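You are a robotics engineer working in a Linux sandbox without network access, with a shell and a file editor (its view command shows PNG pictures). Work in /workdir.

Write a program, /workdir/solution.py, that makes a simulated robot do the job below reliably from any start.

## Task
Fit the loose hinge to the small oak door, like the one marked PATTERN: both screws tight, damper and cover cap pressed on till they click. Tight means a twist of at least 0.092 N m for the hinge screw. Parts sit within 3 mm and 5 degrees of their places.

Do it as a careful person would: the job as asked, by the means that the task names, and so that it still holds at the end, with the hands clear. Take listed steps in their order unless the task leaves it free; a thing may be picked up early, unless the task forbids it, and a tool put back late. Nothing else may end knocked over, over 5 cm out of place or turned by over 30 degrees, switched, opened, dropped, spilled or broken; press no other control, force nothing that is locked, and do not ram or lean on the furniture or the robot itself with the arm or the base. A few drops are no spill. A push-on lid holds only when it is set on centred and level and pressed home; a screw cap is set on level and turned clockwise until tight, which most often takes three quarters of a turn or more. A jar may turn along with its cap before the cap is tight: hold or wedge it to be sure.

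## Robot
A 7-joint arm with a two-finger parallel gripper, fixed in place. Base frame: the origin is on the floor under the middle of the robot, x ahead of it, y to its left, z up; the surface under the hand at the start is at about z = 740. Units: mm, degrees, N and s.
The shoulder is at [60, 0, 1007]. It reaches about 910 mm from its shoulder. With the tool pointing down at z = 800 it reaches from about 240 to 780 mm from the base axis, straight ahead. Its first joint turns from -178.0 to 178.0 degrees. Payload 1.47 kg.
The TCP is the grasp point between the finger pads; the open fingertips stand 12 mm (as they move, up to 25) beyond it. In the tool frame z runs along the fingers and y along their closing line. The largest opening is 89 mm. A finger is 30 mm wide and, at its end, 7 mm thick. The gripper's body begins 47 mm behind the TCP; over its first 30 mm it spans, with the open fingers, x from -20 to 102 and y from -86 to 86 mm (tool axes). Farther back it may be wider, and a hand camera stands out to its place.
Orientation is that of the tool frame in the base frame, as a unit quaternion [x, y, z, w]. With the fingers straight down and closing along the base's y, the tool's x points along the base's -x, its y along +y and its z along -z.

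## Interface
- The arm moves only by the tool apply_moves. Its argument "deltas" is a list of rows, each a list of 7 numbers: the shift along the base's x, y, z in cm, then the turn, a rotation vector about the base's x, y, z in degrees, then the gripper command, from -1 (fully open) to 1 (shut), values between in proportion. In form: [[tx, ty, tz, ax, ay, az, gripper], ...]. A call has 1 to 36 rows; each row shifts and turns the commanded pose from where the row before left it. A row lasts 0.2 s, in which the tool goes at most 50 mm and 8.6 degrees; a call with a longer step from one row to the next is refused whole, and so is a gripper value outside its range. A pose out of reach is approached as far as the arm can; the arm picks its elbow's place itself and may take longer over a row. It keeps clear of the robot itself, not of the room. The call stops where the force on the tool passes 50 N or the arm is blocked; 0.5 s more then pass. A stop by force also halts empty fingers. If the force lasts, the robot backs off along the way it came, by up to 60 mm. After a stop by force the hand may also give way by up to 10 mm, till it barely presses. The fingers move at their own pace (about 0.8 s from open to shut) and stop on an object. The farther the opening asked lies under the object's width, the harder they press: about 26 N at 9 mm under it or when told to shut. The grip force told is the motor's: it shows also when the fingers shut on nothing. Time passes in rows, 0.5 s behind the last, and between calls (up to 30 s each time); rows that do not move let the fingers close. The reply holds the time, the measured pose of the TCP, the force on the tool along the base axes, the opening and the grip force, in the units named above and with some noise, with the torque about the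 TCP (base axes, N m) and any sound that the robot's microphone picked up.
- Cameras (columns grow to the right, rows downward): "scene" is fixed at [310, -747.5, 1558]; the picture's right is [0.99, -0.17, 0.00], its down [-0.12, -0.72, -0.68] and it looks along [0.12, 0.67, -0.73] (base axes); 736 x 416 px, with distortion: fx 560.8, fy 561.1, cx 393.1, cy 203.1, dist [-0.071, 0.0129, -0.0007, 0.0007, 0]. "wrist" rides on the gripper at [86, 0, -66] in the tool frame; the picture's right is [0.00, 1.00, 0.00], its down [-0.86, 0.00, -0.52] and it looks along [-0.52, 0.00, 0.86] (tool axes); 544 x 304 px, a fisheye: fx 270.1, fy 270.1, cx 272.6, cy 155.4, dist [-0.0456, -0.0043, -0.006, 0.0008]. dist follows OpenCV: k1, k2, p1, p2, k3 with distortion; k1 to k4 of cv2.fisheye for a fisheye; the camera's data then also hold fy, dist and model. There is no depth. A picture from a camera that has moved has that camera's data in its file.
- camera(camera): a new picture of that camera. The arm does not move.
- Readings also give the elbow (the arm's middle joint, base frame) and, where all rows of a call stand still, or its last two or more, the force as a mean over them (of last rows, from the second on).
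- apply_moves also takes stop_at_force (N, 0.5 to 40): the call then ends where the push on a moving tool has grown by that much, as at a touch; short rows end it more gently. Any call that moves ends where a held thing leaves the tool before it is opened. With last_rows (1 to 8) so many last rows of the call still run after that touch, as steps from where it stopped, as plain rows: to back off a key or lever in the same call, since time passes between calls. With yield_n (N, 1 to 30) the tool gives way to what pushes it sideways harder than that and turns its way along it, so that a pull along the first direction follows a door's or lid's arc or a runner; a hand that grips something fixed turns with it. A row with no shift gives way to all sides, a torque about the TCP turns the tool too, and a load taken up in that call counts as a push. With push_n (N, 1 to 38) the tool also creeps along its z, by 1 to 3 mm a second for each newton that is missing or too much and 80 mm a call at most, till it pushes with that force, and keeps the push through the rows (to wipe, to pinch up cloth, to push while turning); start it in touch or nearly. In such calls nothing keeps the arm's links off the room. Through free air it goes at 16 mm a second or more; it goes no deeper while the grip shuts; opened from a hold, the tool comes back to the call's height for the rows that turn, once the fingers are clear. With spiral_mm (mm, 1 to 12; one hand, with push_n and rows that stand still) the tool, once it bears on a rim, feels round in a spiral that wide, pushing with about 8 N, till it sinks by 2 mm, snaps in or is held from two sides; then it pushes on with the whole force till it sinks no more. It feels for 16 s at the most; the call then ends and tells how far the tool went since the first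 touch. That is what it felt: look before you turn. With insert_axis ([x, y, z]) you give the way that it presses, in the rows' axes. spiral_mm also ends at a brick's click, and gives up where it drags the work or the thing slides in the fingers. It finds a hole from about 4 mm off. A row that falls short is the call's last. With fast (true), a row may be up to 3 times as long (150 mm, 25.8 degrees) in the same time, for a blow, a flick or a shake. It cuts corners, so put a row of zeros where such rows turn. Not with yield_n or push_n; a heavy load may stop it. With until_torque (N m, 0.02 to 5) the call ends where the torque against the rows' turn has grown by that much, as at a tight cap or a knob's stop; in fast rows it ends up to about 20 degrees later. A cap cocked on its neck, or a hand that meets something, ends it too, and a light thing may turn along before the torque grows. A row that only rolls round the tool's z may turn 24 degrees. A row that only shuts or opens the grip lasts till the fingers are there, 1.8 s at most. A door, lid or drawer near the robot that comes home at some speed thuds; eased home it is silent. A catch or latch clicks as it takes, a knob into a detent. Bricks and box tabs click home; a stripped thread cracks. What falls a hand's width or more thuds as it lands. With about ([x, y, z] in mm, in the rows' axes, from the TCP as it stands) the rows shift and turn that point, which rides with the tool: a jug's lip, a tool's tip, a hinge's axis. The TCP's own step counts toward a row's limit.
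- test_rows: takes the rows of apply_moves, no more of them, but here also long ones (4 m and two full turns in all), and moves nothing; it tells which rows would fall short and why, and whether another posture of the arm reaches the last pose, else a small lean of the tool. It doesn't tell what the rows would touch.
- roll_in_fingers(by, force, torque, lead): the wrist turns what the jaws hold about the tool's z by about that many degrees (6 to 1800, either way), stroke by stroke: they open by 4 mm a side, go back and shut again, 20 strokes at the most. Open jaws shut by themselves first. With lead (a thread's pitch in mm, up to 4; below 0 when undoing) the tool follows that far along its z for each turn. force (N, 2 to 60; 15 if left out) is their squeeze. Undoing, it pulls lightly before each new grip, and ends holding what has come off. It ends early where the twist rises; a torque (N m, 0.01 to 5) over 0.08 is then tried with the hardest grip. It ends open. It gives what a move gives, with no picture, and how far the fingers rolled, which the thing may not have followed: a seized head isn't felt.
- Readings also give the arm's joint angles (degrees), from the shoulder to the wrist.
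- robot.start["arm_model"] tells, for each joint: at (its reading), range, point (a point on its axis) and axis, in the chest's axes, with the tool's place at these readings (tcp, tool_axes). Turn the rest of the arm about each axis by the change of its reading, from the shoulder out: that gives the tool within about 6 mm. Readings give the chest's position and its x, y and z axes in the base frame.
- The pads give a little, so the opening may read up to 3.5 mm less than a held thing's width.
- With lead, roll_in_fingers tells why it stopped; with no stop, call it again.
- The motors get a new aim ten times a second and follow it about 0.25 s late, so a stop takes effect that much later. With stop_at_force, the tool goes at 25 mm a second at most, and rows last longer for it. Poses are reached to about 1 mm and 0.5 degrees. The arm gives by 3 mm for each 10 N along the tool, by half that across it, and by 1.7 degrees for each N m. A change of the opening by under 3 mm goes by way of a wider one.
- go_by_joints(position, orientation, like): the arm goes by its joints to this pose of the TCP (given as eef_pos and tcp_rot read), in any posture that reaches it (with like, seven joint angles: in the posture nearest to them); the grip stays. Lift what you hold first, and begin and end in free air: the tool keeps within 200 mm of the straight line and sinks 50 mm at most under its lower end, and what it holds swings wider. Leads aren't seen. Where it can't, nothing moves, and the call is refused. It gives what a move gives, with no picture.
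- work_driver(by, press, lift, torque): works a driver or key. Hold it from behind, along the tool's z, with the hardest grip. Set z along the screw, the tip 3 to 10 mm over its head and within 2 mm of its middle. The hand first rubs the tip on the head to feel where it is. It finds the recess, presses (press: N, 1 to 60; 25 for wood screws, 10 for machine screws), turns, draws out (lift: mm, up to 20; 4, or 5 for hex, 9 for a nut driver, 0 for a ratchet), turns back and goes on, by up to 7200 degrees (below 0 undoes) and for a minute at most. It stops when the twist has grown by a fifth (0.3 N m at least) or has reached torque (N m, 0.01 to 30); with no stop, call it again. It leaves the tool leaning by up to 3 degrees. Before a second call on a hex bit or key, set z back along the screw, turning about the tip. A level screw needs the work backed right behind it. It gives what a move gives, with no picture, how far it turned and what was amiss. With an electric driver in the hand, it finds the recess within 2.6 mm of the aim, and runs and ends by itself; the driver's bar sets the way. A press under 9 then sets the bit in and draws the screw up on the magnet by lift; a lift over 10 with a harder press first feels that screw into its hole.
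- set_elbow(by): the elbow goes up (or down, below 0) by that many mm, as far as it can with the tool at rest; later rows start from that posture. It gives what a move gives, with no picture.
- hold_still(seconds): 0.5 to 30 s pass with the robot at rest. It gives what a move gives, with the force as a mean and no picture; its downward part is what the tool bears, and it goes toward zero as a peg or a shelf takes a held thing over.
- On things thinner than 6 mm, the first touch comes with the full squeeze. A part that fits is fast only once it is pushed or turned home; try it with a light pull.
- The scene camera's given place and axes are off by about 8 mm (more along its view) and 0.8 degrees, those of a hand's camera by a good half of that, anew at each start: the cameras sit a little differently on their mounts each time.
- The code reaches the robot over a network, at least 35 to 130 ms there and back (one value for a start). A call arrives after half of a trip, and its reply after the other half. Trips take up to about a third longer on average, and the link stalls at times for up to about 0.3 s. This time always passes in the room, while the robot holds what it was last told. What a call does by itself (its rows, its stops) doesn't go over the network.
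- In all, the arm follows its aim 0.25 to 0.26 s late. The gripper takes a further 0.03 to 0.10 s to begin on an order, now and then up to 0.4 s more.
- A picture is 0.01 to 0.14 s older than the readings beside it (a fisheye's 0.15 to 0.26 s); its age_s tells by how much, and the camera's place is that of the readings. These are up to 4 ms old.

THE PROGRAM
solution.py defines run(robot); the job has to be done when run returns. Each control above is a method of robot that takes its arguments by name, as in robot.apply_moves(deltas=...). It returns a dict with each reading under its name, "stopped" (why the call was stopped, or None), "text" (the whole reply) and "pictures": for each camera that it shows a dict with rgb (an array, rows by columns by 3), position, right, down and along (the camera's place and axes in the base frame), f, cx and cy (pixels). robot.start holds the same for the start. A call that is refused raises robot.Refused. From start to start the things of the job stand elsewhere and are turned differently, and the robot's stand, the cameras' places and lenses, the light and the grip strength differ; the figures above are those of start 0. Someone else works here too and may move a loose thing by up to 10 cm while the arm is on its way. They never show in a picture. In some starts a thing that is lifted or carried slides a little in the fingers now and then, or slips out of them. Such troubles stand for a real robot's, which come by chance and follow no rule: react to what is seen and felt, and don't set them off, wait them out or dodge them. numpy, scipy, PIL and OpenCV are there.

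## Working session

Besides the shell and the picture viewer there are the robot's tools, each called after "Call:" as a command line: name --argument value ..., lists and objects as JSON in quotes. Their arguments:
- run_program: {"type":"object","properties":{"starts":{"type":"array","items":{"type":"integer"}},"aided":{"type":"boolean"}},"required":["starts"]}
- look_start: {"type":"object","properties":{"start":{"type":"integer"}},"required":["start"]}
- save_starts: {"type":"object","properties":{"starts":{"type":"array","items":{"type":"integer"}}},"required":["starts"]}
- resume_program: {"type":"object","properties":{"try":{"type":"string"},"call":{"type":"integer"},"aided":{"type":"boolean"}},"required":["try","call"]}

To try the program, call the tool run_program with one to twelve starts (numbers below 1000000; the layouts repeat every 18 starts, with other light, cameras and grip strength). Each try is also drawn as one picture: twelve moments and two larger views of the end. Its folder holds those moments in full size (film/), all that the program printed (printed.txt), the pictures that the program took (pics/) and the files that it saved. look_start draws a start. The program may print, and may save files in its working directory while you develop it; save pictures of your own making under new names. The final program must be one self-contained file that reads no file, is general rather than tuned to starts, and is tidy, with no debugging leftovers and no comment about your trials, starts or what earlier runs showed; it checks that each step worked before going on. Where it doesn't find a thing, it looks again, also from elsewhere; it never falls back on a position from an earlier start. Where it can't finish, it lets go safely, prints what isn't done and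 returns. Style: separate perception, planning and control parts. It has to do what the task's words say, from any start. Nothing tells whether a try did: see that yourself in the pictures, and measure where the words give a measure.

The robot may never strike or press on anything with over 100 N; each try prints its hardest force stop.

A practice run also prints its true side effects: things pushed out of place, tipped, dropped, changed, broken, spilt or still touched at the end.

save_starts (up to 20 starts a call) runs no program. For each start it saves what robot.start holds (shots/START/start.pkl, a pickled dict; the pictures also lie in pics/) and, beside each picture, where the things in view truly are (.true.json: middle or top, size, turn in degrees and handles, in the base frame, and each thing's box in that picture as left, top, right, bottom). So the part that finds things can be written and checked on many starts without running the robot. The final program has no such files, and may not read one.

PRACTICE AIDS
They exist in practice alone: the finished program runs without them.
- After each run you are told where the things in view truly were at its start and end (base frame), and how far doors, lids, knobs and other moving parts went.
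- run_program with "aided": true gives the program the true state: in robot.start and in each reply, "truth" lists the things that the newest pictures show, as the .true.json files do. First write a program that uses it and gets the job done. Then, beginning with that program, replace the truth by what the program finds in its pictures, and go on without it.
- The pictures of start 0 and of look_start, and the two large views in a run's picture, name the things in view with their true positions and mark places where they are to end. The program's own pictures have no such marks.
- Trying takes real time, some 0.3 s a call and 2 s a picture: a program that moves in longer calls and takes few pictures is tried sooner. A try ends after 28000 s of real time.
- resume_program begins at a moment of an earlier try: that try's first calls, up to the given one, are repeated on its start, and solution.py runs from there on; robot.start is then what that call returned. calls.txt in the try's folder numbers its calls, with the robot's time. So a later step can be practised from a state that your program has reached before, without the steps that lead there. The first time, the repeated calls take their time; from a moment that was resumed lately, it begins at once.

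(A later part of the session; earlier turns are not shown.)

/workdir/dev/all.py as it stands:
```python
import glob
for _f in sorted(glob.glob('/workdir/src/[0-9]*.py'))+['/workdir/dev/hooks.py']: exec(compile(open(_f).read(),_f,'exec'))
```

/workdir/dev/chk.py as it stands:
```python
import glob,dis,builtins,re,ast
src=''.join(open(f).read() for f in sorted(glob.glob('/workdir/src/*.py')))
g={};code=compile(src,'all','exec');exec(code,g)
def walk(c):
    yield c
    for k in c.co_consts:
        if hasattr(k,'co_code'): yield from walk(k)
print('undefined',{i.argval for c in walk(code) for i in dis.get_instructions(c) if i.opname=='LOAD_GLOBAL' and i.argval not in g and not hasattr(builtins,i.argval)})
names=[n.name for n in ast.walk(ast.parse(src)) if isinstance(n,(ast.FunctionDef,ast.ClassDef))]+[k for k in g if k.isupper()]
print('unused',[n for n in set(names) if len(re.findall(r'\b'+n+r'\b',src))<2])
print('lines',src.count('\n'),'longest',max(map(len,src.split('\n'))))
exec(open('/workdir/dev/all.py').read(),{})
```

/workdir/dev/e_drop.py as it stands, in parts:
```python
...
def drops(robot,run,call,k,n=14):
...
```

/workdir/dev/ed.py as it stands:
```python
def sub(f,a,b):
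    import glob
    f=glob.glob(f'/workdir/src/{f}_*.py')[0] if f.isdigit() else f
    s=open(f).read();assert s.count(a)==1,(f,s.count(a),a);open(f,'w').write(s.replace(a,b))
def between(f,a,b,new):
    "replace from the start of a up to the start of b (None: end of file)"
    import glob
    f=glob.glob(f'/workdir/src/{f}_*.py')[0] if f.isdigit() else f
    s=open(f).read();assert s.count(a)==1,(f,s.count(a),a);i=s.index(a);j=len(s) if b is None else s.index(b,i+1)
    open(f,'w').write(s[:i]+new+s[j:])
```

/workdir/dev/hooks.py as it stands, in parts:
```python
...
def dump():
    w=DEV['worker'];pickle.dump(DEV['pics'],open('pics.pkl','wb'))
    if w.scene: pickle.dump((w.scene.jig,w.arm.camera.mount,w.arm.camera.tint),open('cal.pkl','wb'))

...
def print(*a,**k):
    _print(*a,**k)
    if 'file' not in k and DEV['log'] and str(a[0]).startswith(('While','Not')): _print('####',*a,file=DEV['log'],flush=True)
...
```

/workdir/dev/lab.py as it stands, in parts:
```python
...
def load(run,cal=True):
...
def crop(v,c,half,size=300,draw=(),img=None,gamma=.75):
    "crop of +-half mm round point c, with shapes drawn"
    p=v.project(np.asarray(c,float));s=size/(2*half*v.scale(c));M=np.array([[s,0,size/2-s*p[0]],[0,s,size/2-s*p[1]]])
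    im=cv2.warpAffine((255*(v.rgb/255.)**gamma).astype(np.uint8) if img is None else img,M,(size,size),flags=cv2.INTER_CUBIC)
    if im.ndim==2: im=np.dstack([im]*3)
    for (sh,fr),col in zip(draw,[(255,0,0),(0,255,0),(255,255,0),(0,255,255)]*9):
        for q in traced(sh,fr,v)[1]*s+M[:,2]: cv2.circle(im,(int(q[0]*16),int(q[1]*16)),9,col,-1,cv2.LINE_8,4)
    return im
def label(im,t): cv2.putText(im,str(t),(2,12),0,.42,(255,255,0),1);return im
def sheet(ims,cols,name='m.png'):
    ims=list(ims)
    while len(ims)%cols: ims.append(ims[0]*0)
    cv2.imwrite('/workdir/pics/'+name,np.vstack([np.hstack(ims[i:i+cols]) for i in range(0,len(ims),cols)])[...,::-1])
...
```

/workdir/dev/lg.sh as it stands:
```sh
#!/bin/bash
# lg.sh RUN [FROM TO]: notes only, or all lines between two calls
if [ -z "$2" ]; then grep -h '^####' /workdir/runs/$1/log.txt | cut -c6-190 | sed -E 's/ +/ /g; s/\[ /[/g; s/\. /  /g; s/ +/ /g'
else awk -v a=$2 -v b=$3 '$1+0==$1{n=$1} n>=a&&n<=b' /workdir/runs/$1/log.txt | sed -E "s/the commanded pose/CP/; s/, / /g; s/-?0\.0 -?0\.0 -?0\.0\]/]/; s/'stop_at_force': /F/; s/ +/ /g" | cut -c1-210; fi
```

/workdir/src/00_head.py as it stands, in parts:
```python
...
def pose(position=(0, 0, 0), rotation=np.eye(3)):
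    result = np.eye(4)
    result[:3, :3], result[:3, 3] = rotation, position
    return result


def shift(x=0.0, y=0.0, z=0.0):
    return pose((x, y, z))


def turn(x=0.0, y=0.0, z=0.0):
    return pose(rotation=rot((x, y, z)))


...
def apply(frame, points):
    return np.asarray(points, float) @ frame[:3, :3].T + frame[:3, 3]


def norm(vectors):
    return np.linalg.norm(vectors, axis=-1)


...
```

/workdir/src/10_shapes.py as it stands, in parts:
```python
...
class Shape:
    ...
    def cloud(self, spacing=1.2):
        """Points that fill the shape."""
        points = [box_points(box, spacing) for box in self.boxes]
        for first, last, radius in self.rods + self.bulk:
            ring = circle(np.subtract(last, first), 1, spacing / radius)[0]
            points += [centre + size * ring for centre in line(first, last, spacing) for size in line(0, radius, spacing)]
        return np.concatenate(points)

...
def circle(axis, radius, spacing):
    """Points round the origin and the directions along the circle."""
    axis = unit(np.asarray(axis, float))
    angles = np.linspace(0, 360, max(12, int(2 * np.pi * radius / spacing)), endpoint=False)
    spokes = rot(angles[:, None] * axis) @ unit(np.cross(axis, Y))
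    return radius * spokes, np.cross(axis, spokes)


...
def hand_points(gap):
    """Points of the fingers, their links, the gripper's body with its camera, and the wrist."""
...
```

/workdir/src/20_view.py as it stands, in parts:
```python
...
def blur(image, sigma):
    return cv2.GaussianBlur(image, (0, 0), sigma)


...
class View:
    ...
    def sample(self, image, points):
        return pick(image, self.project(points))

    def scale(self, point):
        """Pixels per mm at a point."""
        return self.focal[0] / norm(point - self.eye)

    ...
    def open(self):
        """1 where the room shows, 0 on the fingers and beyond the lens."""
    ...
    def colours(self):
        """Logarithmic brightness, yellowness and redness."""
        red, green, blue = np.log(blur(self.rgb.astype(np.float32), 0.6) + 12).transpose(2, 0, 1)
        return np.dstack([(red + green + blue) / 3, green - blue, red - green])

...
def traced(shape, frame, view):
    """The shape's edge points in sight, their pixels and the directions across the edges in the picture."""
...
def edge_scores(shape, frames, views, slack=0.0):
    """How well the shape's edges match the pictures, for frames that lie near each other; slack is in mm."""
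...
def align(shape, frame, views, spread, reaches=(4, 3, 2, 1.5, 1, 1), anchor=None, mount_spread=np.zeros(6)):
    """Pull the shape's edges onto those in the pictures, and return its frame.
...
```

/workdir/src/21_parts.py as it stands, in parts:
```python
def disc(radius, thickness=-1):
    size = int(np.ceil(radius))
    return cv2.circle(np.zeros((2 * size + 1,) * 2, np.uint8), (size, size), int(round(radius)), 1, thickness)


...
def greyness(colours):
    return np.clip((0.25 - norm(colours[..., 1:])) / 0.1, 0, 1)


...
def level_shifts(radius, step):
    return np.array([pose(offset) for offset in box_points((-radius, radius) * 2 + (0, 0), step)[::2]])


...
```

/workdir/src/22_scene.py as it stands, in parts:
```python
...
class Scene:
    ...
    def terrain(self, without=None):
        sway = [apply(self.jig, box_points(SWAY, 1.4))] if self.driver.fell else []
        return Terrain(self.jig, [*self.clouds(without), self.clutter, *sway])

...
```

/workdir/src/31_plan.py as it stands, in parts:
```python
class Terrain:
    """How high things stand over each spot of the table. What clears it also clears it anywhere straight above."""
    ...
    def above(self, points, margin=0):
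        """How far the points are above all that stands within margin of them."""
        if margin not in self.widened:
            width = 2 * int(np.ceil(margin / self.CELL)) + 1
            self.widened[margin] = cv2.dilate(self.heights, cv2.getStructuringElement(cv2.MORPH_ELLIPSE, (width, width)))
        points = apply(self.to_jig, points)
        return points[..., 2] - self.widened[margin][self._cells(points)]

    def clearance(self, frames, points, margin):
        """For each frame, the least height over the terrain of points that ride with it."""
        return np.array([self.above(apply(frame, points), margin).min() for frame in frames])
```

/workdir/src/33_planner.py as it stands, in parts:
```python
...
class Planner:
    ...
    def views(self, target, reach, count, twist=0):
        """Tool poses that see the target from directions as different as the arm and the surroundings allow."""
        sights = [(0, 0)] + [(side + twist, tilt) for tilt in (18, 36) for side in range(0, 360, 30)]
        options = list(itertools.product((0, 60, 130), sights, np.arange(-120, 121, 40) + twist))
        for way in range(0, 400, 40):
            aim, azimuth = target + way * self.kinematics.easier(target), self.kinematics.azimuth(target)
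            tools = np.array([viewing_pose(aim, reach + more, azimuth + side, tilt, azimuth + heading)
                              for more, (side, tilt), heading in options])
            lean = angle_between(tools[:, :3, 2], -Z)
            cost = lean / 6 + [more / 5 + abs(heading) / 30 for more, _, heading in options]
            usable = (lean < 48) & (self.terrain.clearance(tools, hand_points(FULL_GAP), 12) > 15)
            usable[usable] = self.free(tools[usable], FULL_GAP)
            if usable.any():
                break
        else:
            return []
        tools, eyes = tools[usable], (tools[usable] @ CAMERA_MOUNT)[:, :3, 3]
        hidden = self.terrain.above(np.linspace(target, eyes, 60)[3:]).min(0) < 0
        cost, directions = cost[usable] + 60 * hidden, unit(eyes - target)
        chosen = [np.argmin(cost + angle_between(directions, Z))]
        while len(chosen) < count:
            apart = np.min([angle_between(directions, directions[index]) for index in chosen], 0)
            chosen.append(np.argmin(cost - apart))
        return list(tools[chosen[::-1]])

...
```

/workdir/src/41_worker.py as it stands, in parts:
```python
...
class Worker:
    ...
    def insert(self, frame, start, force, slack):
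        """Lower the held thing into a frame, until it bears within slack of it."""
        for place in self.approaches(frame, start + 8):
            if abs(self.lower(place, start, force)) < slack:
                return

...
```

```bash
cd /workdir && dev/lg.sh 046_start64 174 260 | cut -c1-190 | grep -v 'apply 1 .0.0 0.0 0.0 . .* gap 8[89]'
```

```text
174 306.2 apply 1 [0.0 0.0 -3.3 ] -> [47.5 -124.2 192.3] hd -29 F [-0.3 0.6 0.1] Mz 0.0 gap 88.9 q [-29 14 0 118 0 17 0] 
#### [176] grip screw None
#### [176] grip screw None
#### [176] grip screw None
#### [176] grip screw (array([ 12.7 -0.6 13. -30. 0. -12. ]) 9 6 72)
177 310.7 apply 1 [0.0 0.0 0.0 ] -> [46.2 -130.2 193.8] hd -29 F [0.61 -4.77 0.04] Mz 0.04 gap 21.7 q [-29 14 0 118 1 16 -1] 
178 311.9 apply 1 [0.0 0.0 41.9 ] -> [49.4 -121.8 237.9] hd -29 F [0.0 -0.6 -0.6] Mz 0.03 gap 14.8 q [-28 10 0 116 0 22 0] ['stopped in row 1: the held thing left the tool; CP is now the mea
#### While trying to drop: it slipped out of the fingers.
179 313.0 apply 3 [0.0 0.0 0.0 ] -> [49.5 -121.3 239.3] hd -29 F [-0.09 0.11 -0.02] Mz 0.0 gap 14.5 q [-28 10 0 116 0 22 0] 
180 314.0 apply 1 [0.0 0.0 0.0 ] -> [49.5 -121.3 239.3] hd -29 F [-0.01 -0.26 0.17] Mz 0.02 gap 22.4 q [-28 10 0 116 0 22 0] 
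181 315.0 apply 2 [0.0 0.0 15.0 ] -> [49.7 -121.3 253.7] hd -29 F [0.4 0.0 0.4] Mz 0.0 gap 22.4 q [-28 9 0 115 0 24 0] 
182 316.6 go_by 1 [0 0 0 0 0 0] -> [69.9 -179.5 147.6] hd -72 F [-0.5 -0.7 -0.1] Mz -0.02 gap 22.4 q [-36 40 0 75 12 61 31] 
183 317.5 apply 1 [0.0 0.0 -25.0 ] -> [69.4 -179.9 122.6] hd -72 F [-0.2 -1.0 -0.6] Mz 0.02 gap 22.4 q [-36 41 0 77 13 58 30] 
187 320.8 apply 2 [0.0 0.0 48.3 ] -> [69.1 -179.2 169.5] hd -72 F [0.0 -0.4 -0.5] Mz 0.03 gap 88.3 q [-36 39 0 73 12 64 32] 
188 322.1 go_by 1 [0 0 0 0 0 0] -> [120.8 -122.8 171.2] hd -24 F [0.4 -0.5 -0.9] Mz 0.0 gap 88.3 q [-19 52 -3 51 -15 80 6] 
189 323.1 apply 2 [0.0 0.0 -50.0 ] -> [121.2 -121.6 121.0] hd -24 F [-0.3 0.6 -0.1] Mz 0.0 gap 88.3 q [-19 53 -3 57 -15 73 8] 
192 325.0 apply 2 [0.0 0.0 75.0 ] -> [121.4 -122.1 196.5] hd -24 F [-0.1 0.6 1.2] Mz 0.03 gap 88.3 q [-18 52 -3 46 -14 84 5] 
193 327.2 go_by 1 [0 0 0 0 0 0] -> [47.7 -123.0 196.2] hd -29 F [0.1 0.5 -0.2] Mz -0.04 gap 88.3 q [-29 14 0 118 1 17 0] 
194 328.0 apply 1 [0.0 0.0 -3.3 ] -> [47.8 -123.1 192.8] hd -29 F [0.2 -0.1 -0.6] Mz 0.01 gap 88.3 q [-29 14 0 119 0 16 0] 
#### [196] grip screw (array([ 2.4 1.4 22.1 30. 20. -0. ]) 9 7 25)
197 330.7 apply 1 [0.0 0.0 0.0 ] -> [46.8 -129.9 193.7] hd -29 F [0.25 -3.85 -0.01] Mz 0.09 gap 21.5 q [-29 14 -1 118 0 16 0] 
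#### While trying to drop: there is no clear way for the arm.
198 332.1 apply 3 [0.0 0.0 0.0 ] -> [46.7 -130.0 193.7] hd -29 F [0.21 -7.5 -0.07] Mz 0.1 gap 21.5 q [-29 14 -1 118 0 16 0] 
199 333.5 apply 1 [0.0 0.0 0.0 ] -> [46.9 -129.8 193.6] hd -29 F [-0.04 -0.39 0.14] Mz 0.0 gap 29.5 q [-28 14 -1 118 0 16 0] 
200 334.5 apply 2 [0.0 0.0 15.0 ] -> [48.3 -122.9 207.7] hd -29 F [0.2 0.2 0.2] Mz -0.01 gap 29.5 q [-28 12 -1 118 0 19 0] 
201 335.4 apply 1 [0.0 0.0 40.1 ] -> [48.0 -123.1 246.2] hd -29 F [-0.7 -1.0 -0.3] Mz 0.02 gap 29.5 q [-28 10 -1 115 0 25 0] 
202 337.1 go_by 1 [0 0 0 0 0 0] -> [69.9 -179.4 246.9] hd -72 F [0.0 0.3 -0.6] Mz -0.03 gap 29.5 q [-36 38 0 63 12 76 34] 
203 339.0 apply 3 [0.0 0.0 -125.0 ] -> [70.2 -179.7 123.3] hd -72 F [-0.4 1.5 0.1] Mz 0.01 gap 29.5 q [-35 41 0 77 13 58 30] 
207 342.9 apply 2 [0.0 0.0 48.3 ] -> [69.4 -179.5 169.5] hd -72 F [-0.2 0.3 -0.3] Mz 0.0 gap 88.4 q [-35 39 -1 73 13 64 31] 
208 344.2 go_by 1 [0 0 0 0 0 0] -> [121.5 -122.0 170.1] hd -24 F [-0.6 0.7 0.0] Mz 0.01 gap 88.4 q [-19 52 -3 50 -15 80 6] 
209 345.2 apply 2 [0.0 0.0 -50.0 ] -> [122.4 -121.8 120.9] hd -24 F [0.0 0.0 0.4] Mz -0.03 gap 88.4 q [-19 53 -3 56 -15 73 8] 
212 347.2 apply 2 [0.0 0.0 75.0 ] -> [121.1 -121.7 195.4] hd -24 F [-0.2 -0.1 -0.3] Mz 0.03 gap 88.4 q [-18 52 -3 46 -14 84 5] 
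213 349.3 go_by 1 [0 0 0 0 0 0] -> [47.5 -123.0 195.9] hd -29 F [-0.3 0.0 0.2] Mz -0.01 gap 88.4 q [-28 14 0 118 0 17 0] 
214 350.1 apply 1 [0.0 0.0 -3.3 ] -> [47.8 -123.8 192.3] hd -29 F [-0.2 -0.1 -0.6] Mz 0.04 gap 88.4 q [-29 14 0 118 0 17 0] 
#### [216] grip screw (array([ 2.4 1.4 22.1 30. 20. -0. ]) 9 7 25)
217 353.3 apply 1 [0.0 0.0 0.0 ] -> [46.1 -128.8 193.5] hd -29 F [-0.17 -4.21 0.08] Mz 0.04 gap 23.5 q [-29 14 -1 118 0 16 0] 
#### While trying to drop: there is no clear way for the arm.
218 354.7 apply 3 [0.0 0.0 0.0 ] -> [46.1 -128.8 193.6] hd -29 F [0.42 -6.87 0.15] Mz 0.03 gap 23.5 q [-28 14 -1 118 0 16 0] 
219 356.1 apply 1 [0.0 0.0 0.0 ] -> [46.5 -128.5 193.6] hd -29 F [0.06 -0.64 -0.11] Mz 0.01 gap 31.6 q [-28 14 -1 118 -1 16 1] 
220 357.1 apply 2 [0.0 0.0 15.0 ] -> [47.6 -122.8 207.6] hd -29 F [-0.3 -0.3 0.7] Mz -0.04 gap 31.6 q [-29 12 0 118 0 19 0] 
221 358.0 apply 1 [0.0 0.0 40.1 ] -> [47.2 -122.8 246.3] hd -29 F [0.0 0.8 -0.8] Mz -0.03 gap 31.6 q [-28 9 0 115 0 25 0] 
222 359.7 go_by 1 [0 0 0 0 0 0] -> [70.1 -179.5 247.4] hd -72 F [-0.2 -0.7 0.8] Mz 0.0 gap 31.6 q [-35 38 -1 62 12 76 33] 
223 361.6 apply 3 [0.0 0.0 -125.0 ] -> [69.1 -179.8 122.3] hd -72 F [-0.5 -0.9 0.3] Mz -0.01 gap 31.6 q [-35 41 -1 77 14 58 29] 
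227 365.7 apply 2 [0.0 0.0 48.3 ] -> [70.0 -179.0 170.8] hd -72 F [-0.8 -0.2 0.4] Mz -0.03 gap 88.8 q [-35 39 -2 73 14 65 30] 
228 367.0 go_by 1 [0 0 0 0 0 0] -> [121.9 -121.9 170.2] hd -24 F [-1.0 1.0 -0.5] Mz -0.02 gap 88.8 q [-18 52 -4 51 -14 80 6] 
229 368.0 apply 2 [0.0 0.0 -50.0 ] -> [122.6 -121.5 121.0] hd -24 F [0.6 -0.2 -0.2] Mz -0.02 gap 88.8 q [-20 53 -1 56 -17 73 9] 
232 369.9 apply 2 [0.0 0.0 75.0 ] -> [121.9 -121.2 195.2] hd -24 F [0.3 0.0 -0.5] Mz 0.01 gap 88.8 q [-19 52 -2 46 -16 84 6] 
233 372.1 go_by 1 [0 0 0 0 0 0] -> [47.7 -123.1 195.9] hd -29 F [0.1 0.2 0.4] Mz 0.02 gap 88.8 q [-29 14 0 118 -1 17 1] 
234 372.9 apply 1 [0.0 0.0 -3.3 ] -> [48.2 -122.7 192.4] hd -29 F [-0.8 0.4 0.3] Mz -0.01 gap 88.8 q [-29 14 0 118 -1 17 1] 
#### [236] grip screw (array([ 2.4 1.4 22.1 30. 20. -0. ]) 9 7 25)
237 375.6 apply 1 [0.0 0.0 0.0 ] -> [45.5 -128.2 193.6] hd -29 F [-1.13 -2.54 0.34] Mz 0.03 gap 25.4 q [-30 14 0 118 -1 17 0] 
#### While trying to drop: there is no clear way for the arm.
238 377.0 apply 3 [0.0 0.0 0.0 ] -> [45.4 -128.2 193.6] hd -29 F [-2.56 -5.2 1.03] Mz 0.05 gap 25.4 q [-30 14 0 118 -1 17 0] 
239 378.4 apply 1 [0.0 0.0 0.0 ] -> [45.5 -127.9 193.7] hd -29 F [-0.08 -0.01 -0.17] Mz -0.03 gap 32.7 q [-29 14 0 118 -1 17 0] 
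240 379.3 apply 2 [0.0 0.0 15.0 ] -> [48.1 -123.1 207.4] hd -29 F [-0.3 -0.3 0.5] Mz -0.01 gap 32.7 q [-30 13 1 118 0 19 0] 
241 380.4 apply 1 [0.0 0.0 40.1 ] -> [49.3 -123.4 248.1] hd -29 F [-0.4 -1.5 0.2] Mz -0.02 gap 32.7 q [-29 10 1 114 0 25 0] 
242 382.1 go_by 1 [0 0 0 0 0 0] -> [69.7 -179.7 247.0] hd -72 F [0.7 0.0 -0.5] Mz 0.01 gap 32.7 q [-36 38 0 63 12 76 34] 
243 383.4 apply 3 [0.0 0.0 -125.0 ] -> [69.0 -179.4 121.3] hd -72 F [0.5 0.7 0.3] Mz -0.02 gap 32.7 q [-35 41 0 77 14 58 30] 
247 386.6 apply 2 [0.0 0.0 48.3 ] -> [68.9 -179.6 170.8] hd -72 F [0.1 0.2 -0.1] Mz 0.0 gap 88.6 q [-35 38 -1 73 13 64 31] 
248 387.9 go_by 1 [0 0 0 0 0 0] -> [121.7 -121.8 170.3] hd -24 F [0.1 -0.1 -0.6] Mz 0.02 gap 88.6 q [-18 52 -4 50 -14 80 6] 
249 388.9 apply 2 [0.0 0.0 -50.0 ] -> [121.3 -121.2 121.0] hd -24 F [0.2 0.7 0.3] Mz 0.0 gap 88.6 q [-18 53 -4 57 -15 73 8] 
252 390.7 apply 2 [0.0 0.0 75.0 ] -> [120.8 -119.6 195.4] hd -24 F [1.1 0.8 -0.6] Mz -0.01 gap 88.6 q [-18 51 -4 47 -14 84 5] 
253 392.9 go_by 1 [0 0 0 0 0 0] -> [48.0 -122.9 196.1] hd -29 F [-0.4 -0.3 -0.2] Mz 0.01 gap 88.6 q [-31 14 2 119 -1 16 1] 
254 393.6 apply 1 [0.0 0.0 -3.3 ] -> [48.2 -122.9 192.4] hd -28 F [-0.2 0.2 0.1] Mz 0.0 gap 88.6 q [-31 14 2 119 -1 16 1] 
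#### [256] grip screw None
#### [256] grip screw None
#### [256] grip screw None
#### [256] grip screw (array([ 12.7 -0.6 13. -30. 0. -12. ]) 9 6 72)
257 397.4 apply 1 [0.0 0.0 0.0 ] -> [45.6 -128.0 193.6] hd -29 F [-1.19 -2.35 0.53] Mz 0.06 gap 24.9 q [-30 14 1 119 -2 16 2] 
258 398.9 apply 1 [0.0 0.0 41.9 ] -> [48.2 -123.8 236.2] hd -29 F [0.6 0.1 -0.4] Mz -0.01 gap 15.1 q [-30 10 2 116 -1 23 1] ['stopped in row 1: the held thing left the tool; CP is now the me
#### While trying to drop: it slipped out of the fingers.
```

```bash
cd /workdir && python3 - <<'E'
import sys; sys.path.insert(0,'dev')
from ed import *
sub('33','''        for way in range(0, 400, 40):
            aim,''','''        any_opening = np.vstack([hand_points(gap) for gap in (0, FULL_GAP / 2, FULL_GAP)])
        for way in range(0, 400, 40):
            aim,''')
sub('33','''            usable = (lean < 48) & (self.terrain.clearance(tools, hand_points(FULL_GAP), 12) > 15)''',
'''            usable = (lean < 48) & (self.terrain.clearance(tools, any_opening, 12) > 10)''')
E
python3 dev/chk.py
```

```text
undefined set()
unused []
lines 1824 longest 137
```

Call:
resume_program --try "044_start64" --call 133 --aided true

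```text
start 64: the program ran to its end; ended at 1426 s after 881 calls; force stops 0; side effects: none; picture: runs/047_start64/film.png
truly, at the start (base frame, mm): loose cup hinge middle [352.0, -51.0, 751.0], turned -33.0 degrees; hinge screw middle [395.0, -155.0, 748.0], turned -116.0 degrees; hinge screw middle [637.0, -317.0, 748.0], turned -38.0 degrees; clip-on damper middle [417.0, 163.0, 750.0], turned -32.0 degrees; hinge cover cap middle [486.0, 184.0, 746.0], turned -177.0 degrees
truly, at the end (base frame, mm): loose cup hinge middle [518.0, -173.0, 776.0], turned -92.0 degrees; hinge screw middle [561.0, -151.0, 770.0], turned -88.0 degrees; hinge screw middle [560.0, -199.0, 779.0], turned 66.0 degrees; orange cross screwdriver middle [589.0, -305.0, 833.0], turned 0.0 degrees; yellow plug middle [562.0, -391.0, 746.0], turned -176.0 degrees; red plug middle [563.0, -450.0, 746.0], turned -135.0 degrees; red link lead middle [505.0, -562.0, 743.0]
ref 149
236 [-6.  0.  3.] [ -5.1 -26.4  36. ] 70
303 [-5.  6.  3.] [  0.9 -18.4  42. ] 0
340 [ 3. -4.  8.] [  6.9 -22.4  36. ] 79
While trying to drop: it slipped out of the fingers.
While trying to drop: it slipped out of the fingers.
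While trying to drop: the screw does not come to lie well.
624 [ 4.  4. 14.] [  9.9 -20.4  42. ] 0
659 [ 0. -2.  3.] [  5.9 -23.4  39. ] 0
691 [11.  6.  3.] [ 26.9 -18.4  34. ] 79
754 [-0.  2.  8.] [  5.9 -23.4  39. ] 0
788 [-11.   1.   3.] [ -6.1 -22.4  39. ] 0
826 [-1. 10.  3.] [  5.9 -15.4  42. ] 0
863 [6. 5. 3.] [ 12.9 -18.4  42. ] 0
900 [-5. -2.  8.] [  0.9 -25.4  42. ] 0
935 [-6.  2. 14.] [ -0.1 -21.4  42. ] 0
972 [ 0. -4.  3.] [  6.9 -26.4  42. ] 0
1014 [-0.  2.  3.] [  5.9 -23.4  39. ] 0
```

```bash
cd /workdir && cat > solution.py <<'E'
exec(open('/workdir/dev/e_drop.py').read())
def run(robot): drops(robot,'044_start62',81,0,12)
E
```

```text
(no output)
```

Call:
resume_program --try "044_start62" --call 81 --aided true

```text
start 62: the program ran to its end; ended at 780 s after 475 calls; force stops 0; side effects: none; picture: runs/048_start62/film.png
truly, at the start (base frame, mm): loose cup hinge middle [48.0, 646.0, 761.0], turned 170.0 degrees; hinge screw middle [281.0, 437.0, 748.0], turned 180.0 degrees; hinge screw middle [581.0, 426.0, 748.0], turned -157.0 degrees; clip-on damper middle [210.0, 484.0, 750.0], turned 27.0 degrees; hinge cover cap middle [110.0, 496.0, 746.0], turned 173.0 degrees
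truly, at the end (base frame, mm): loose cup hinge middle [379.0, 568.0, 776.0], turned 7.0 degrees; hinge screw middle [350.0, 608.0, 779.0], turned -131.0 degrees; hinge screw middle [581.0, 426.0, 748.0], turned -157.0 degrees; clip-on damper middle [210.0, 484.0, 750.0], turned 27.0 degrees; orange cross screwdriver middle [505.0, 639.0, 833.0], turned 90.0 degrees; yellow plug middle [591.0, 612.0, 746.0], turned -86.0 degrees; red plug middle [650.0, 613.0, 746.0], turned -45.0 degrees
ref 90
130 [2. 3. 8.] [ 8.8 22.7 41.8] 0
160 [ 2.  5. 14.] [16.8 26.7 34.8] 88
223 [ 0.  5. 14.] [10.8 22.7 41.8] 0
256 [-1.  3.  3.] [ 8.8 24.7 41.8] 0
289 [2. 5. 3.] [11.8 21.7 41.8] 0
320 [-7.  2.  3.] [ 7.8 31.7 41.8] 0
352 [3. 1. 8.] [ 5.8 21.7 41.8] 0
384 [-4.  5.  3.] [10.8 29.7 41.8] 0
417 [ 1. -5.  3.] [-0.2 22.7 41.8] 0
450 [-0.  2.  3.] [ 9.8 24.7 41.8] 0
481 [-2.  8.  8.] [10.8 29.7 35.8] 72
555 [-2. -4.  3.] [ 3.8 24.7 38.8] 0
```

```bash
cd /workdir && cat > solution.py <<'E'
exec(open('/workdir/dev/e_drop.py').read())
def run(robot): drops(robot,'044_start59',135,1,12)
E
```

```text
(no output)
```

Call:
resume_program --try "044_start59" --call 135 --aided true

```text
start 59: the program ran to its end; ended at 1371 s after 848 calls; force stops 0; side effects: none; picture: runs/049_start59/film.png
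truly, at the start (base frame, mm): loose cup hinge middle [382.0, 490.0, 754.0], turned 46.0 degrees; hinge screw middle [693.0, 42.0, 748.0], turned 160.0 degrees; hinge screw middle [696.0, 85.0, 748.0], turned -101.0 degrees; clip-on damper middle [531.0, 180.0, 750.0], turned 17.0 degrees; hinge cover cap middle [428.0, 267.0, 746.0], turned -159.0 degrees; orange cross screwdriver middle [738.0, 236.0, 833.0], turned 45.0 degrees
truly, at the end (base frame, mm): loose cup hinge middle [595.0, 278.0, 776.0], turned -46.0 degrees; hinge screw middle [637.0, 287.0, 775.0], turned -34.0 degrees; hinge screw middle [609.0, 325.0, 771.0], turned -26.0 degrees; clip-on damper middle [531.0, 180.0, 750.0], turned 17.0 degrees; hinge cover cap middle [428.0, 267.0, 746.0], turned -159.0 degrees; orange cross screwdriver middle [738.0, 236.0, 833.0], turned 45.0 degrees; yellow plug middle [780.0, 156.0, 746.0], turned -131.0 degrees; red plug middle [822.0, 115.0, 746.0], turned -90.0 degrees; red link lead middle [860.0, -5.0, 743.0]
ref 149
194 [1. 1. 3.] [  6.3 -23.9  39. ] 0
225 [-5. 11. 14.] [ 10.5 -12.6  42. ] 0
260 [-4. -2.  8.] [ -5.  -19.7  35. ] 88
367 [6. 7. 8.] [ 26.8 -26.   34. ] 79
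  bad fit [-144.    47.4    8.3]
  bad fit [-145.2   46.3    8.3]
While trying to drop: the screw is no longer where it was.
533 [ 2.  1. 14.] [  6.3 -23.9  39. ] 0
567 [ 2. -7.  3.] [  1.4 -30.3  42. ] 0
599 [  5. -10.  14.] [ -0.1 -45.8  34. ] 79
686 [-0.  2.  8.] [  9.1 -31.   35. ] 78
  bad fit [  7.5 -26.9  35.9]
While trying to drop: the screw is no longer where it was.
808 [6. 4. 3.] [ 12.  -23.9  42. ] 0
844 [6. 5. 3.] [ 14.1 -24.6  42. ] 0
879 [-5.  6.  3.] [ 20.4 -18.3  35. ] 88
  bad fit [-144.4   47.     8.3]
  bad fit [-143.7   47.7    8.3]
983 [-3.  3.  8.] [ -0.8 -22.5  35. ] 88
```

```bash
cd /workdir && cat > dev/t28.py <<'E'
import sys; sys.path.insert(0,'/workdir/dev')
from lab import *
def cases():
    out=[]
    for run,k in (('047_start64',1),('048_start62',0),('049_start59',1)):
        V,jig=load('runs/'+run)
        for l in open(f'runs/{run}/log.txt'):
            if l.startswith('####') and (' REF' in l or ' DROP' in l):
                c=int(l.split('[')[1].split(']')[0]);views=[v for v in V if v.p['call']<=c][-3:]
                if ' REF' in l: ref=views;tr=None;tilt=None
                else: tr=apply(jig,np.array(l.split('true [')[1].split(']')[0].split(),float));tilt=int(l.split()[-1])
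                out.append(dict(run=run,call=c,k=k,jig=jig,views=views,ref=ref,tr=tr,tilt=tilt))
    return out
if __name__=='__main__':
    C=cases();ims=[]
    for c in C:
        if c['tilt'] is None or c['tilt']>30:
            for v in c['views']: ims.append(label(crop(v,apply(c['jig'],(6,24-48*c['k'],34)),28,220),'%s %s'%(c['call'],c['tilt'])))
    sheet(ims,6)
E
python3 dev/t28.py
```

```text
(no output)
```

View /workdir/pics/m.png

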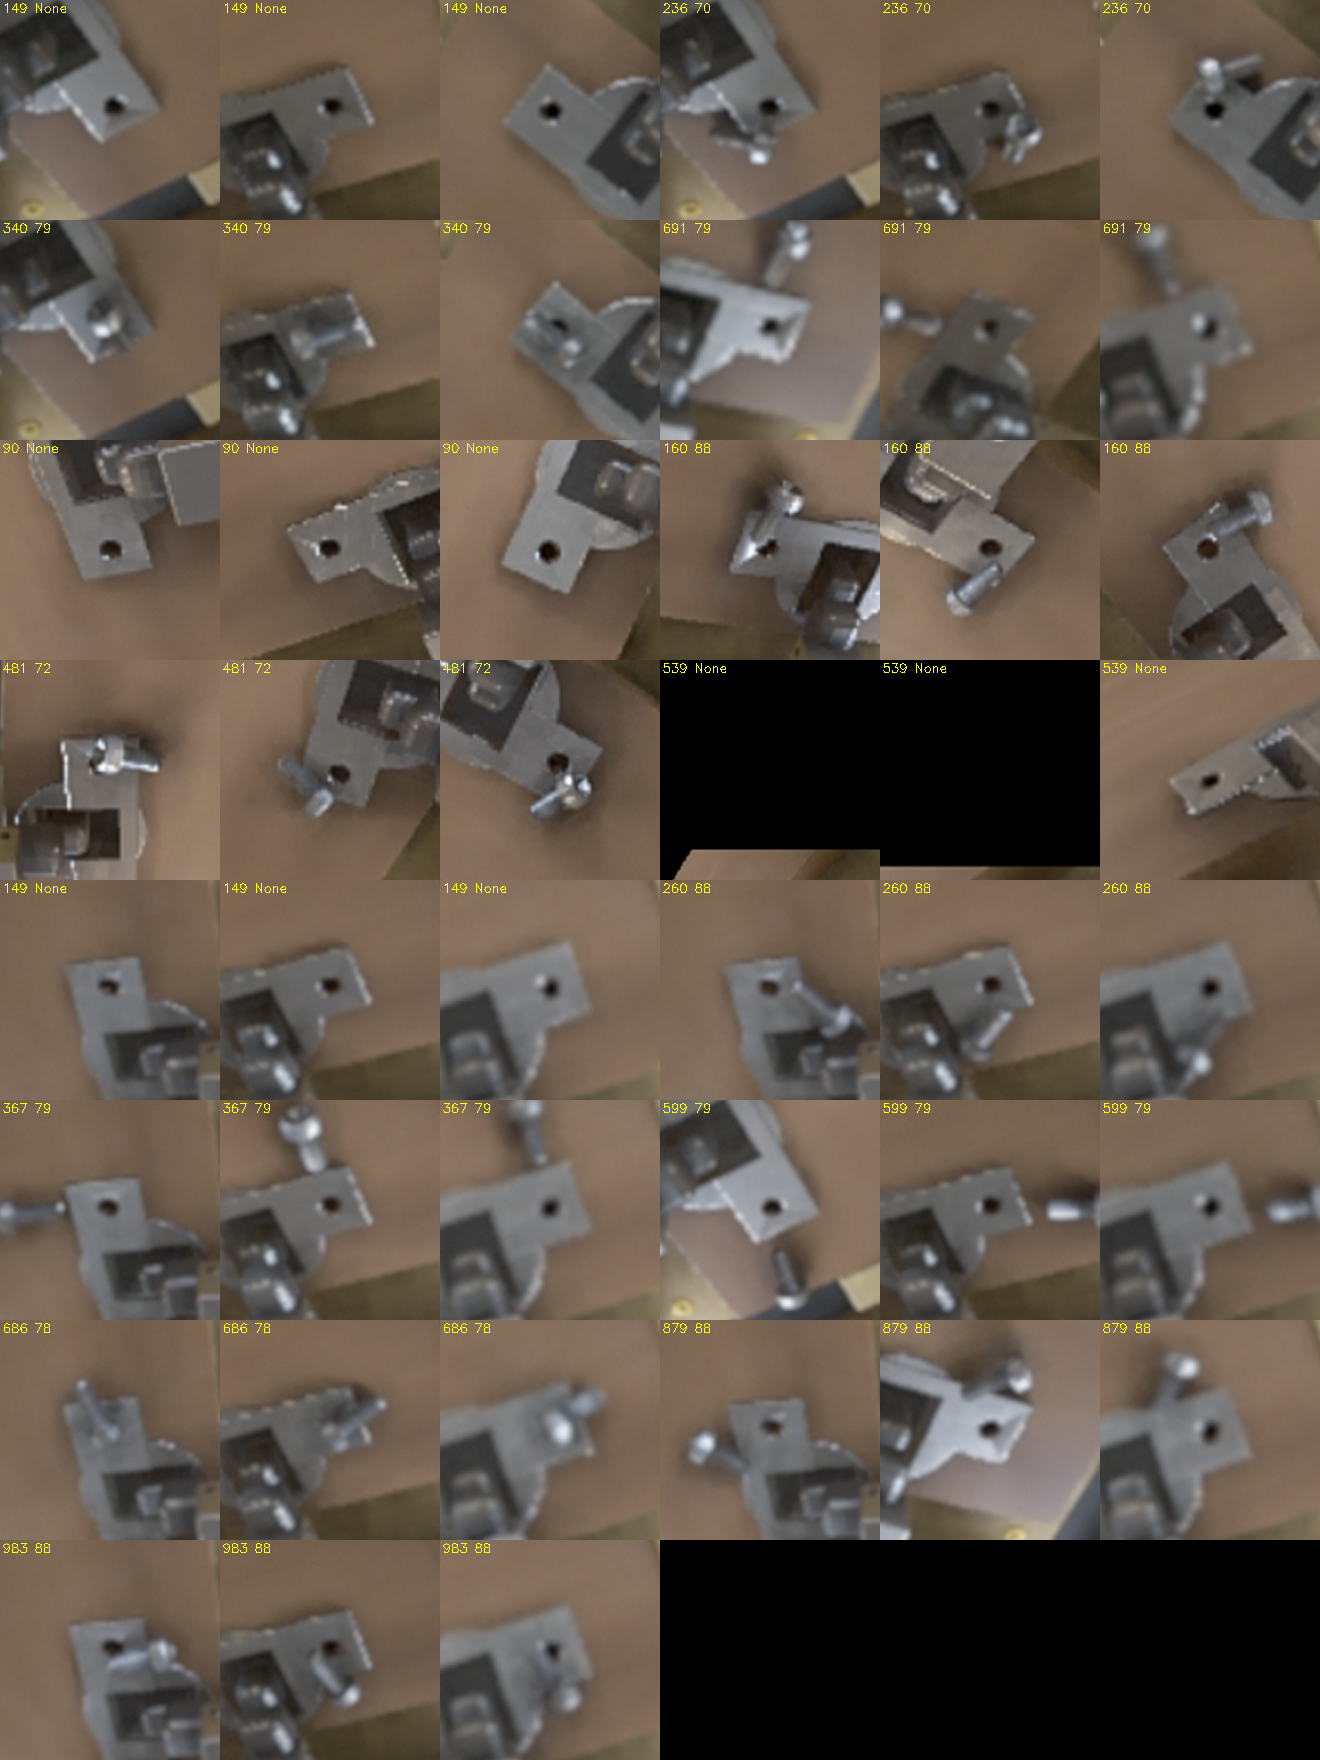

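```bash
cd /workdir && sed -i "s/' REF' in l/' REF\\\\n' in l/g" dev/t28.py && cat > dev/t29.py <<'E'
import sys; sys.path.insert(0,'/workdir/dev')
from t28 import *
import copy
from multiprocessing import Pool
def without(view,shape,frame,w):
    v=copy.copy(view);v.softened={};m=np.ones(view.rgb.shape[:2],np.float32)
    _,px,ac=traced(replace(shape,spacing=0.5),frame,view)
    for p in np.rint(px*16).astype(int): cv2.circle(m,p,int(16*w),0,-1,cv2.LINE_8,4)
    v.__dict__['edges']=view.edges*m[...,None];v.m=m;return v
def frames_on(terr,centre,rad=14):
    G=[];pts=level_shifts(rad,1.0)[:,:3,3]+centre
    fl=lambda p:p[:,2]-terr.above(p)
    hs=fl(pts);G.append(np.array([shift(*p[:2],h+15) for p,h in zip(pts,hs)]+[shift(*p[:2],centre[2]+10.5) for p in pts if norm(p-centre)<1.5]))
    for hd in range(0,360,10):
        d=rot(hd*Z)@X;h1=fl(pts+6.7*d)+4.6;h0=fl(pts-6.3*d)+2.6
        G.append(np.array([pose((*(p+6.7*d)[:2],a))@turn(z=hd)@turn(y=90-np.degrees(np.arcsin(np.clip((a-b)/13,-.4,.4)))) for p,a,b in zip(pts,h1,h0) if max(a,b)<centre[2]+4]))
    return G
def one(a):
    i,k=a;c=C[i];jig=c['jig'];hinge=c['views'][0].p['frames'][0];views=c['views'];centre=apply(jig,(6,24-48*k,35))
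    hinge=align(HINGE,hinge,views,(1,1,0,0,0,3),(2,1.5,1,1))
    terr=Terrain(jig,[apply(hinge,HINGE.cloud())]);G=frames_on(terr,centre);F=np.concatenate(G);mids=np.array([apply(f,SCREW.middle) for f in F])
    W=[without(v,HINGE,hinge,1.5) for v in views];cores=np.array([apply(f,SCREW_CORE) for f in F])
    e=np.concatenate([edge_scores(SCREW,g,views,.3) for g in G]);em=np.concatenate([edge_scores(SCREW,g,W,.3) for g in G])
    def core(fn): return np.mean([v.sample(fn(v,v.scale(centre)).astype(np.float32),cores).mean(1) for v in W],0)
    sh=lambda v,s:np.clip((cv2.morphologyEx(v.colours[...,0],cv2.MORPH_TOPHAT,disc(5*s))-.03)/.2,0,1)*greyness(v.true_colours)
    det=lambda v,s:np.clip(norm(v.colours-blur(v.colours,1.5*s))/.06,0,1)*cv2.erode(v.m,disc(1.5))
    grey=lambda v,s:greyness(v.true_colours)
    tr=c['tr'] if c['tr'] is not None and norm(c['tr']-centre)<30 else None
    err=norm(mids-tr) if tr is not None else np.full(len(F),99.)
    return dict(name=f"{c['run'][:3]} {c['call']} k{k} t{c['tilt'] if tr is not None else None}",err=err,up=F[:,2,2]>.9,e=e,em=em,sh=core(sh),det=core(det),grey=core(grey),F=F,i=i)
if __name__=='__main__':
    cv2.setNumThreads(1);C=cases()
    jobs=[(i,c['k']) for i,c in enumerate(C)]+[(i,1) for i,c in enumerate(C) if c['k']==0][::2]
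    R=Pool(2).map(one,jobs);pickle.dump(R,open('/tmp/r29.pkl','wb'))
E
time python3 dev/t29.py; cat > /tmp/b.py <<'E'
import pickle,numpy as np
R=pickle.load(open('/tmp/r29.pkl','rb'))
for r in sorted(R,key=lambda r:r['name'].split()[-1]):
    s=f"{r['name']:22s}"
    for sc in (r['e'],r['e']+r['sh'],r['em'],r['em']+r['det'],r['em']+r['det']+r['grey']/2):
        i=sc.argmax();s+=' | %.2f %s %4.1f (%.2f)'%(sc[i],'U' if r['up'][i] else 'L',r['err'][i],sc[r['err']>5].max())
    print(s)
E
python3 /tmp/b.py
```

```text
047 303 k1 t0          | 0.51 U  1.5 (0.25) | 1.31 U  1.5 (0.94) | 0.39 U  0.9 (0.19) | 0.89 U  0.9 (0.72) | 1.38 U  0.9 (1.22)
047 624 k1 t0          | 0.60 U  1.0 (0.30) | 1.36 U  1.0 (0.94) | 0.42 U  1.0 (0.21) | 0.81 U  1.0 (0.67) | 1.30 U  1.0 (1.17)
047 659 k1 t0          | 0.62 U  0.4 (0.28) | 1.40 U  0.4 (0.75) | 0.43 U  0.4 (0.19) | 0.69 U  0.4 (0.60) | 1.18 U  0.4 (1.01)
047 754 k1 t0          | 0.67 U  1.2 (0.29) | 1.35 U  1.2 (0.82) | 0.48 U  1.2 (0.26) | 0.66 U  1.2 (0.60) | 1.14 U  1.2 (1.10)
047 788 k1 t0          | 0.54 U  1.2 (0.28) | 1.30 U  1.2 (0.79) | 0.41 U  1.2 (0.19) | 0.93 U  2.2 (0.69) | 1.42 U  1.5 (1.01)
047 826 k1 t0          | 0.63 U  1.0 (0.26) | 1.44 U  1.0 (0.97) | 0.48 U  1.0 (0.16) | 1.03 U  1.0 (0.74) | 1.53 U  1.0 (1.24)
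047 863 k1 t0          | 0.75 U  1.1 (0.24) | 1.62 U  1.1 (0.88) | 0.58 U  1.1 (0.21) | 1.04 U  1.1 (0.67) | 1.52 U  1.1 (1.17)
047 900 k1 t0          | 0.65 U  1.8 (0.28) | 1.50 U  1.8 (0.87) | 0.45 U  1.8 (0.18) | 0.98 U  1.8 (0.69) | 1.48 U  1.8 (1.15)
047 935 k1 t0          | 0.67 U  1.4 (0.29) | 1.50 U  1.4 (0.89) | 0.50 U  1.4 (0.21) | 0.93 U  1.4 (0.65) | 1.43 U  1.4 (1.07)
047 972 k1 t0          | 0.59 U  1.4 (0.32) | 1.28 U  1.4 (0.98) | 0.47 U  1.4 (0.21) | 0.87 U  1.4 (0.59) | 1.35 U  1.4 (1.09)
047 1014 k1 t0         | 0.46 U  0.4 (0.32) | 1.30 U  0.4 (0.80) | 0.28 U  0.6 (0.18) | 0.53 U  0.6 (0.51) | 1.02 U  0.6 (0.91)
048 130 k0 t0          | 0.58 U  0.6 (0.28) | 1.40 U  0.7 (1.12) | 0.47 U  0.6 (0.18) | 0.81 U  0.6 (0.65) | 1.30 U  0.6 (1.10)
048 223 k0 t0          | 0.64 U  0.7 (0.27) | 1.47 U  0.6 (1.02) | 0.45 U  0.7 (0.19) | 0.89 U  0.7 (0.68) | 1.37 U  0.6 (1.17)
048 256 k0 t0          | 0.69 U  0.9 (0.24) | 1.47 U  0.9 (0.98) | 0.50 U  0.9 (0.18) | 0.98 U  0.9 (0.69) | 1.43 U  0.9 (1.12)
048 289 k0 t0          | 0.60 U  0.6 (0.28) | 1.42 U  0.6 (0.88) | 0.42 U  0.6 (0.21) | 0.91 U  0.6 (0.65) | 1.40 U  0.6 (1.02)
048 320 k0 t0          | 0.62 U  0.9 (0.28) | 1.48 U  0.7 (1.01) | 0.49 U  0.7 (0.21) | 0.96 U  0.7 (0.77) | 1.43 U  0.7 (1.05)
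048 352 k0 t0          | 0.66 U  0.5 (0.29) | 1.47 U  0.5 (1.13) | 0.45 U  0.5 (0.18) | 0.76 U  0.5 (0.68) | 1.24 U  0.5 (1.14)
048 384 k0 t0          | 0.67 U  0.8 (0.26) | 1.46 U  0.8 (0.89) | 0.46 U  0.8 (0.18) | 0.86 U  0.8 (0.67) | 1.31 U  0.8 (0.90)
048 417 k0 t0          | 0.66 U  0.4 (0.27) | 1.56 U  0.4 (1.01) | 0.52 U  0.4 (0.17) | 1.03 U  0.4 (0.64) | 1.53 U  0.4 (1.09)
048 450 k0 t0          | 0.68 U  1.3 (0.24) | 1.51 U  1.3 (1.01) | 0.50 U  0.6 (0.20) | 0.90 U  0.6 (0.66) | 1.37 U  0.6 (1.15)
048 555 k0 t0          | 0.50 U  2.9 (0.32) | 1.30 U  2.9 (1.10) | 0.36 U  2.6 (0.20) | 0.65 U  2.6 (0.65) | 1.12 U  2.9 (1.09)
049 194 k1 t0          | 0.65 U  0.9 (0.39) | 1.48 U  0.9 (0.92) | 0.42 U  0.9 (0.21) | 0.75 L 18.6 (0.75) | 1.18 L 18.6 (1.18)
049 225 k1 t0          | 0.61 U  0.8 (0.31) | 1.37 U  0.8 (0.95) | 0.25 U  0.7 (0.14) | 0.65 L 10.8 (0.65) | 1.12 L 10.8 (1.12)
049 533 k1 t0          | 0.52 U  0.9 (0.43) | 1.35 U  0.9 (1.03) | 0.33 U  1.0 (0.23) | 0.75 L 18.6 (0.75) | 1.19 L 18.6 (1.19)
049 567 k1 t0          | 0.60 U  0.9 (0.32) | 1.36 U  0.9 (0.93) | 0.41 U  0.9 (0.21) | 0.71 U  0.9 (0.60) | 1.20 U  0.9 (1.06)
049 808 k1 t0          | 0.73 U  0.7 (0.37) | 1.60 U  0.7 (0.97) | 0.52 U  0.7 (0.19) | 0.88 U  0.7 (0.72) | 1.37 U  0.7 (1.19)
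049 844 k1 t0          | 0.65 U  0.7 (0.30) | 1.38 U  1.2 (0.95) | 0.49 U  0.7 (0.19) | 0.88 U  1.2 (0.67) | 1.37 U  1.2 (1.13)
047 236 k1 t70         | 0.30 L  9.9 (0.30) | 0.96 L  1.8 (0.80) | 0.26 L  1.1 (0.22) | 0.82 L  5.2 (0.82) | 1.27 L  1.1 (1.09)
048 481 k0 t72         | 0.31 L  2.7 (0.29) | 1.09 L  0.6 (1.07) | 0.22 L 22.0 (0.22) | 0.68 L 22.0 (0.68) | 0.99 L  9.1 (0.99)
049 686 k1 t78         | 0.47 L 24.3 (0.47) | 1.05 L  1.5 (0.90) | 0.26 L  1.5 (0.23) | 0.71 L 27.0 (0.71) | 1.17 L 23.9 (1.17)
047 340 k1 t79         | 0.30 L 10.8 (0.30) | 0.88 L  1.2 (0.88) | 0.24 L  7.2 (0.24) | 0.76 L  3.4 (0.69) | 1.25 L  3.4 (1.17)
047 691 k1 t79         | 0.24 L 33.9 (0.24) | 0.66 L 30.0 (0.66) | 0.16 U 24.9 (0.16) | 0.52 L  7.0 (0.52) | 0.97 L 30.4 (0.97)
049 367 k1 t79         | 0.43 L 30.4 (0.43) | 0.96 L  2.1 (0.95) | 0.27 L  2.1 (0.19) | 1.07 L  2.1 (0.84) | 1.51 L  2.1 (1.23)
049 599 k1 t79         | 0.37 L  7.0 (0.37) | 0.93 L 18.8 (0.93) | 0.31 L  7.0 (0.31) | 1.04 L  5.8 (1.04) | 1.30 U  7.7 (1.30)
048 160 k0 t88         | 0.29 L  1.1 (0.26) | 1.11 L  0.9 (0.96) | 0.25 L  1.1 (0.21) | 0.92 L  0.9 (0.84) | 1.38 L  1.1 (1.09)
049 260 k1 t88         | 0.45 L 14.3 (0.45) | 1.12 L  1.4 (0.97) | 0.28 L  1.4 (0.18) | 0.75 L 17.2 (0.75) | 1.17 L 17.2 (1.17)
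049 879 k1 t88         | 0.27 L 18.1 (0.27) | 1.02 L 18.1 (1.02) | 0.25 L  0.9 (0.24) | 1.03 L  5.0 (1.03) | 1.40 U  7.1 (1.40)
049 983 k1 t88         | 0.35 L 16.2 (0.35) | 1.00 L  1.5 (0.92) | 0.21 L  5.6 (0.21) | 0.81 L 13.2 (0.81) | 1.15 L 15.3 (1.15)
047 149 k1 tNone       | 0.28 L 99.0 (0.28) | 0.74 L 99.0 (0.74) | 0.22 L 99.0 (0.22) | 0.68 L 99.0 (0.68) | 1.17 L 99.0 (1.17)
048 90 k0 tNone        | 0.30 L 99.0 (0.30) | 1.01 L 99.0 (1.01) | 0.13 L 99.0 (0.13) | 0.62 L 99.0 (0.62) | 0.96 L 99.0 (0.96)
049 149 k1 tNone       | 0.44 L 99.0 (0.44) | 1.03 L 99.0 (1.03) | 0.16 L 99.0 (0.16) | 0.72 L 99.0 (0.72) | 1.16 L 99.0 (1.16)
048 90 k1 tNone        | 0.25 L 99.0 (0.25) | 0.77 L 99.0 (0.77) | 0.20 L 99.0 (0.20) | 0.65 L 99.0 (0.65) | 1.05 L 99.0 (1.05)
048 160 k1 tNone       | 0.33 L 99.0 (0.33) | 0.88 L 99.0 (0.88) | 0.14 L 99.0 (0.14) | 0.58 L 99.0 (0.58) | 1.00 L 99.0 (1.00)
048 256 k1 tNone       | 0.27 L 99.0 (0.27) | 0.68 L 99.0 (0.68) | 0.15 L 99.0 (0.15) | 0.49 L 99.0 (0.49) | 0.92 L 99.0 (0.92)
048 320 k1 tNone       | 0.22 L 99.0 (0.22) | 0.77 L 99.0 (0.77) | 0.21 L 99.0 (0.21) | 0.65 L 99.0 (0.65) | 1.10 L 99.0 (1.10)
048 384 k1 tNone       | 0.34 L 99.0 (0.34) | 0.81 L 99.0 (0.81) | 0.14 L 99.0 (0.14) | 0.47 L 99.0 (0.47) | 0.84 L 99.0 (0.84)
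048 450 k1 tNone       | 0.26 L 99.0 (0.26) | 0.76 L 99.0 (0.76) | 0.20 L 99.0 (0.20) | 0.67 L 99.0 (0.67) | 1.09 L 99.0 (1.09)
048 555 k1 tNone       | 0.28 L 99.0 (0.28) | 0.74 L 99.0 (0.74) | 0.21 L 99.0 (0.21) | 0.68 L 99.0 (0.68) | 1.12 L 99.0 (1.12)
real	1m42.073s
user	2m55.652s
sys	0m23.510s
```

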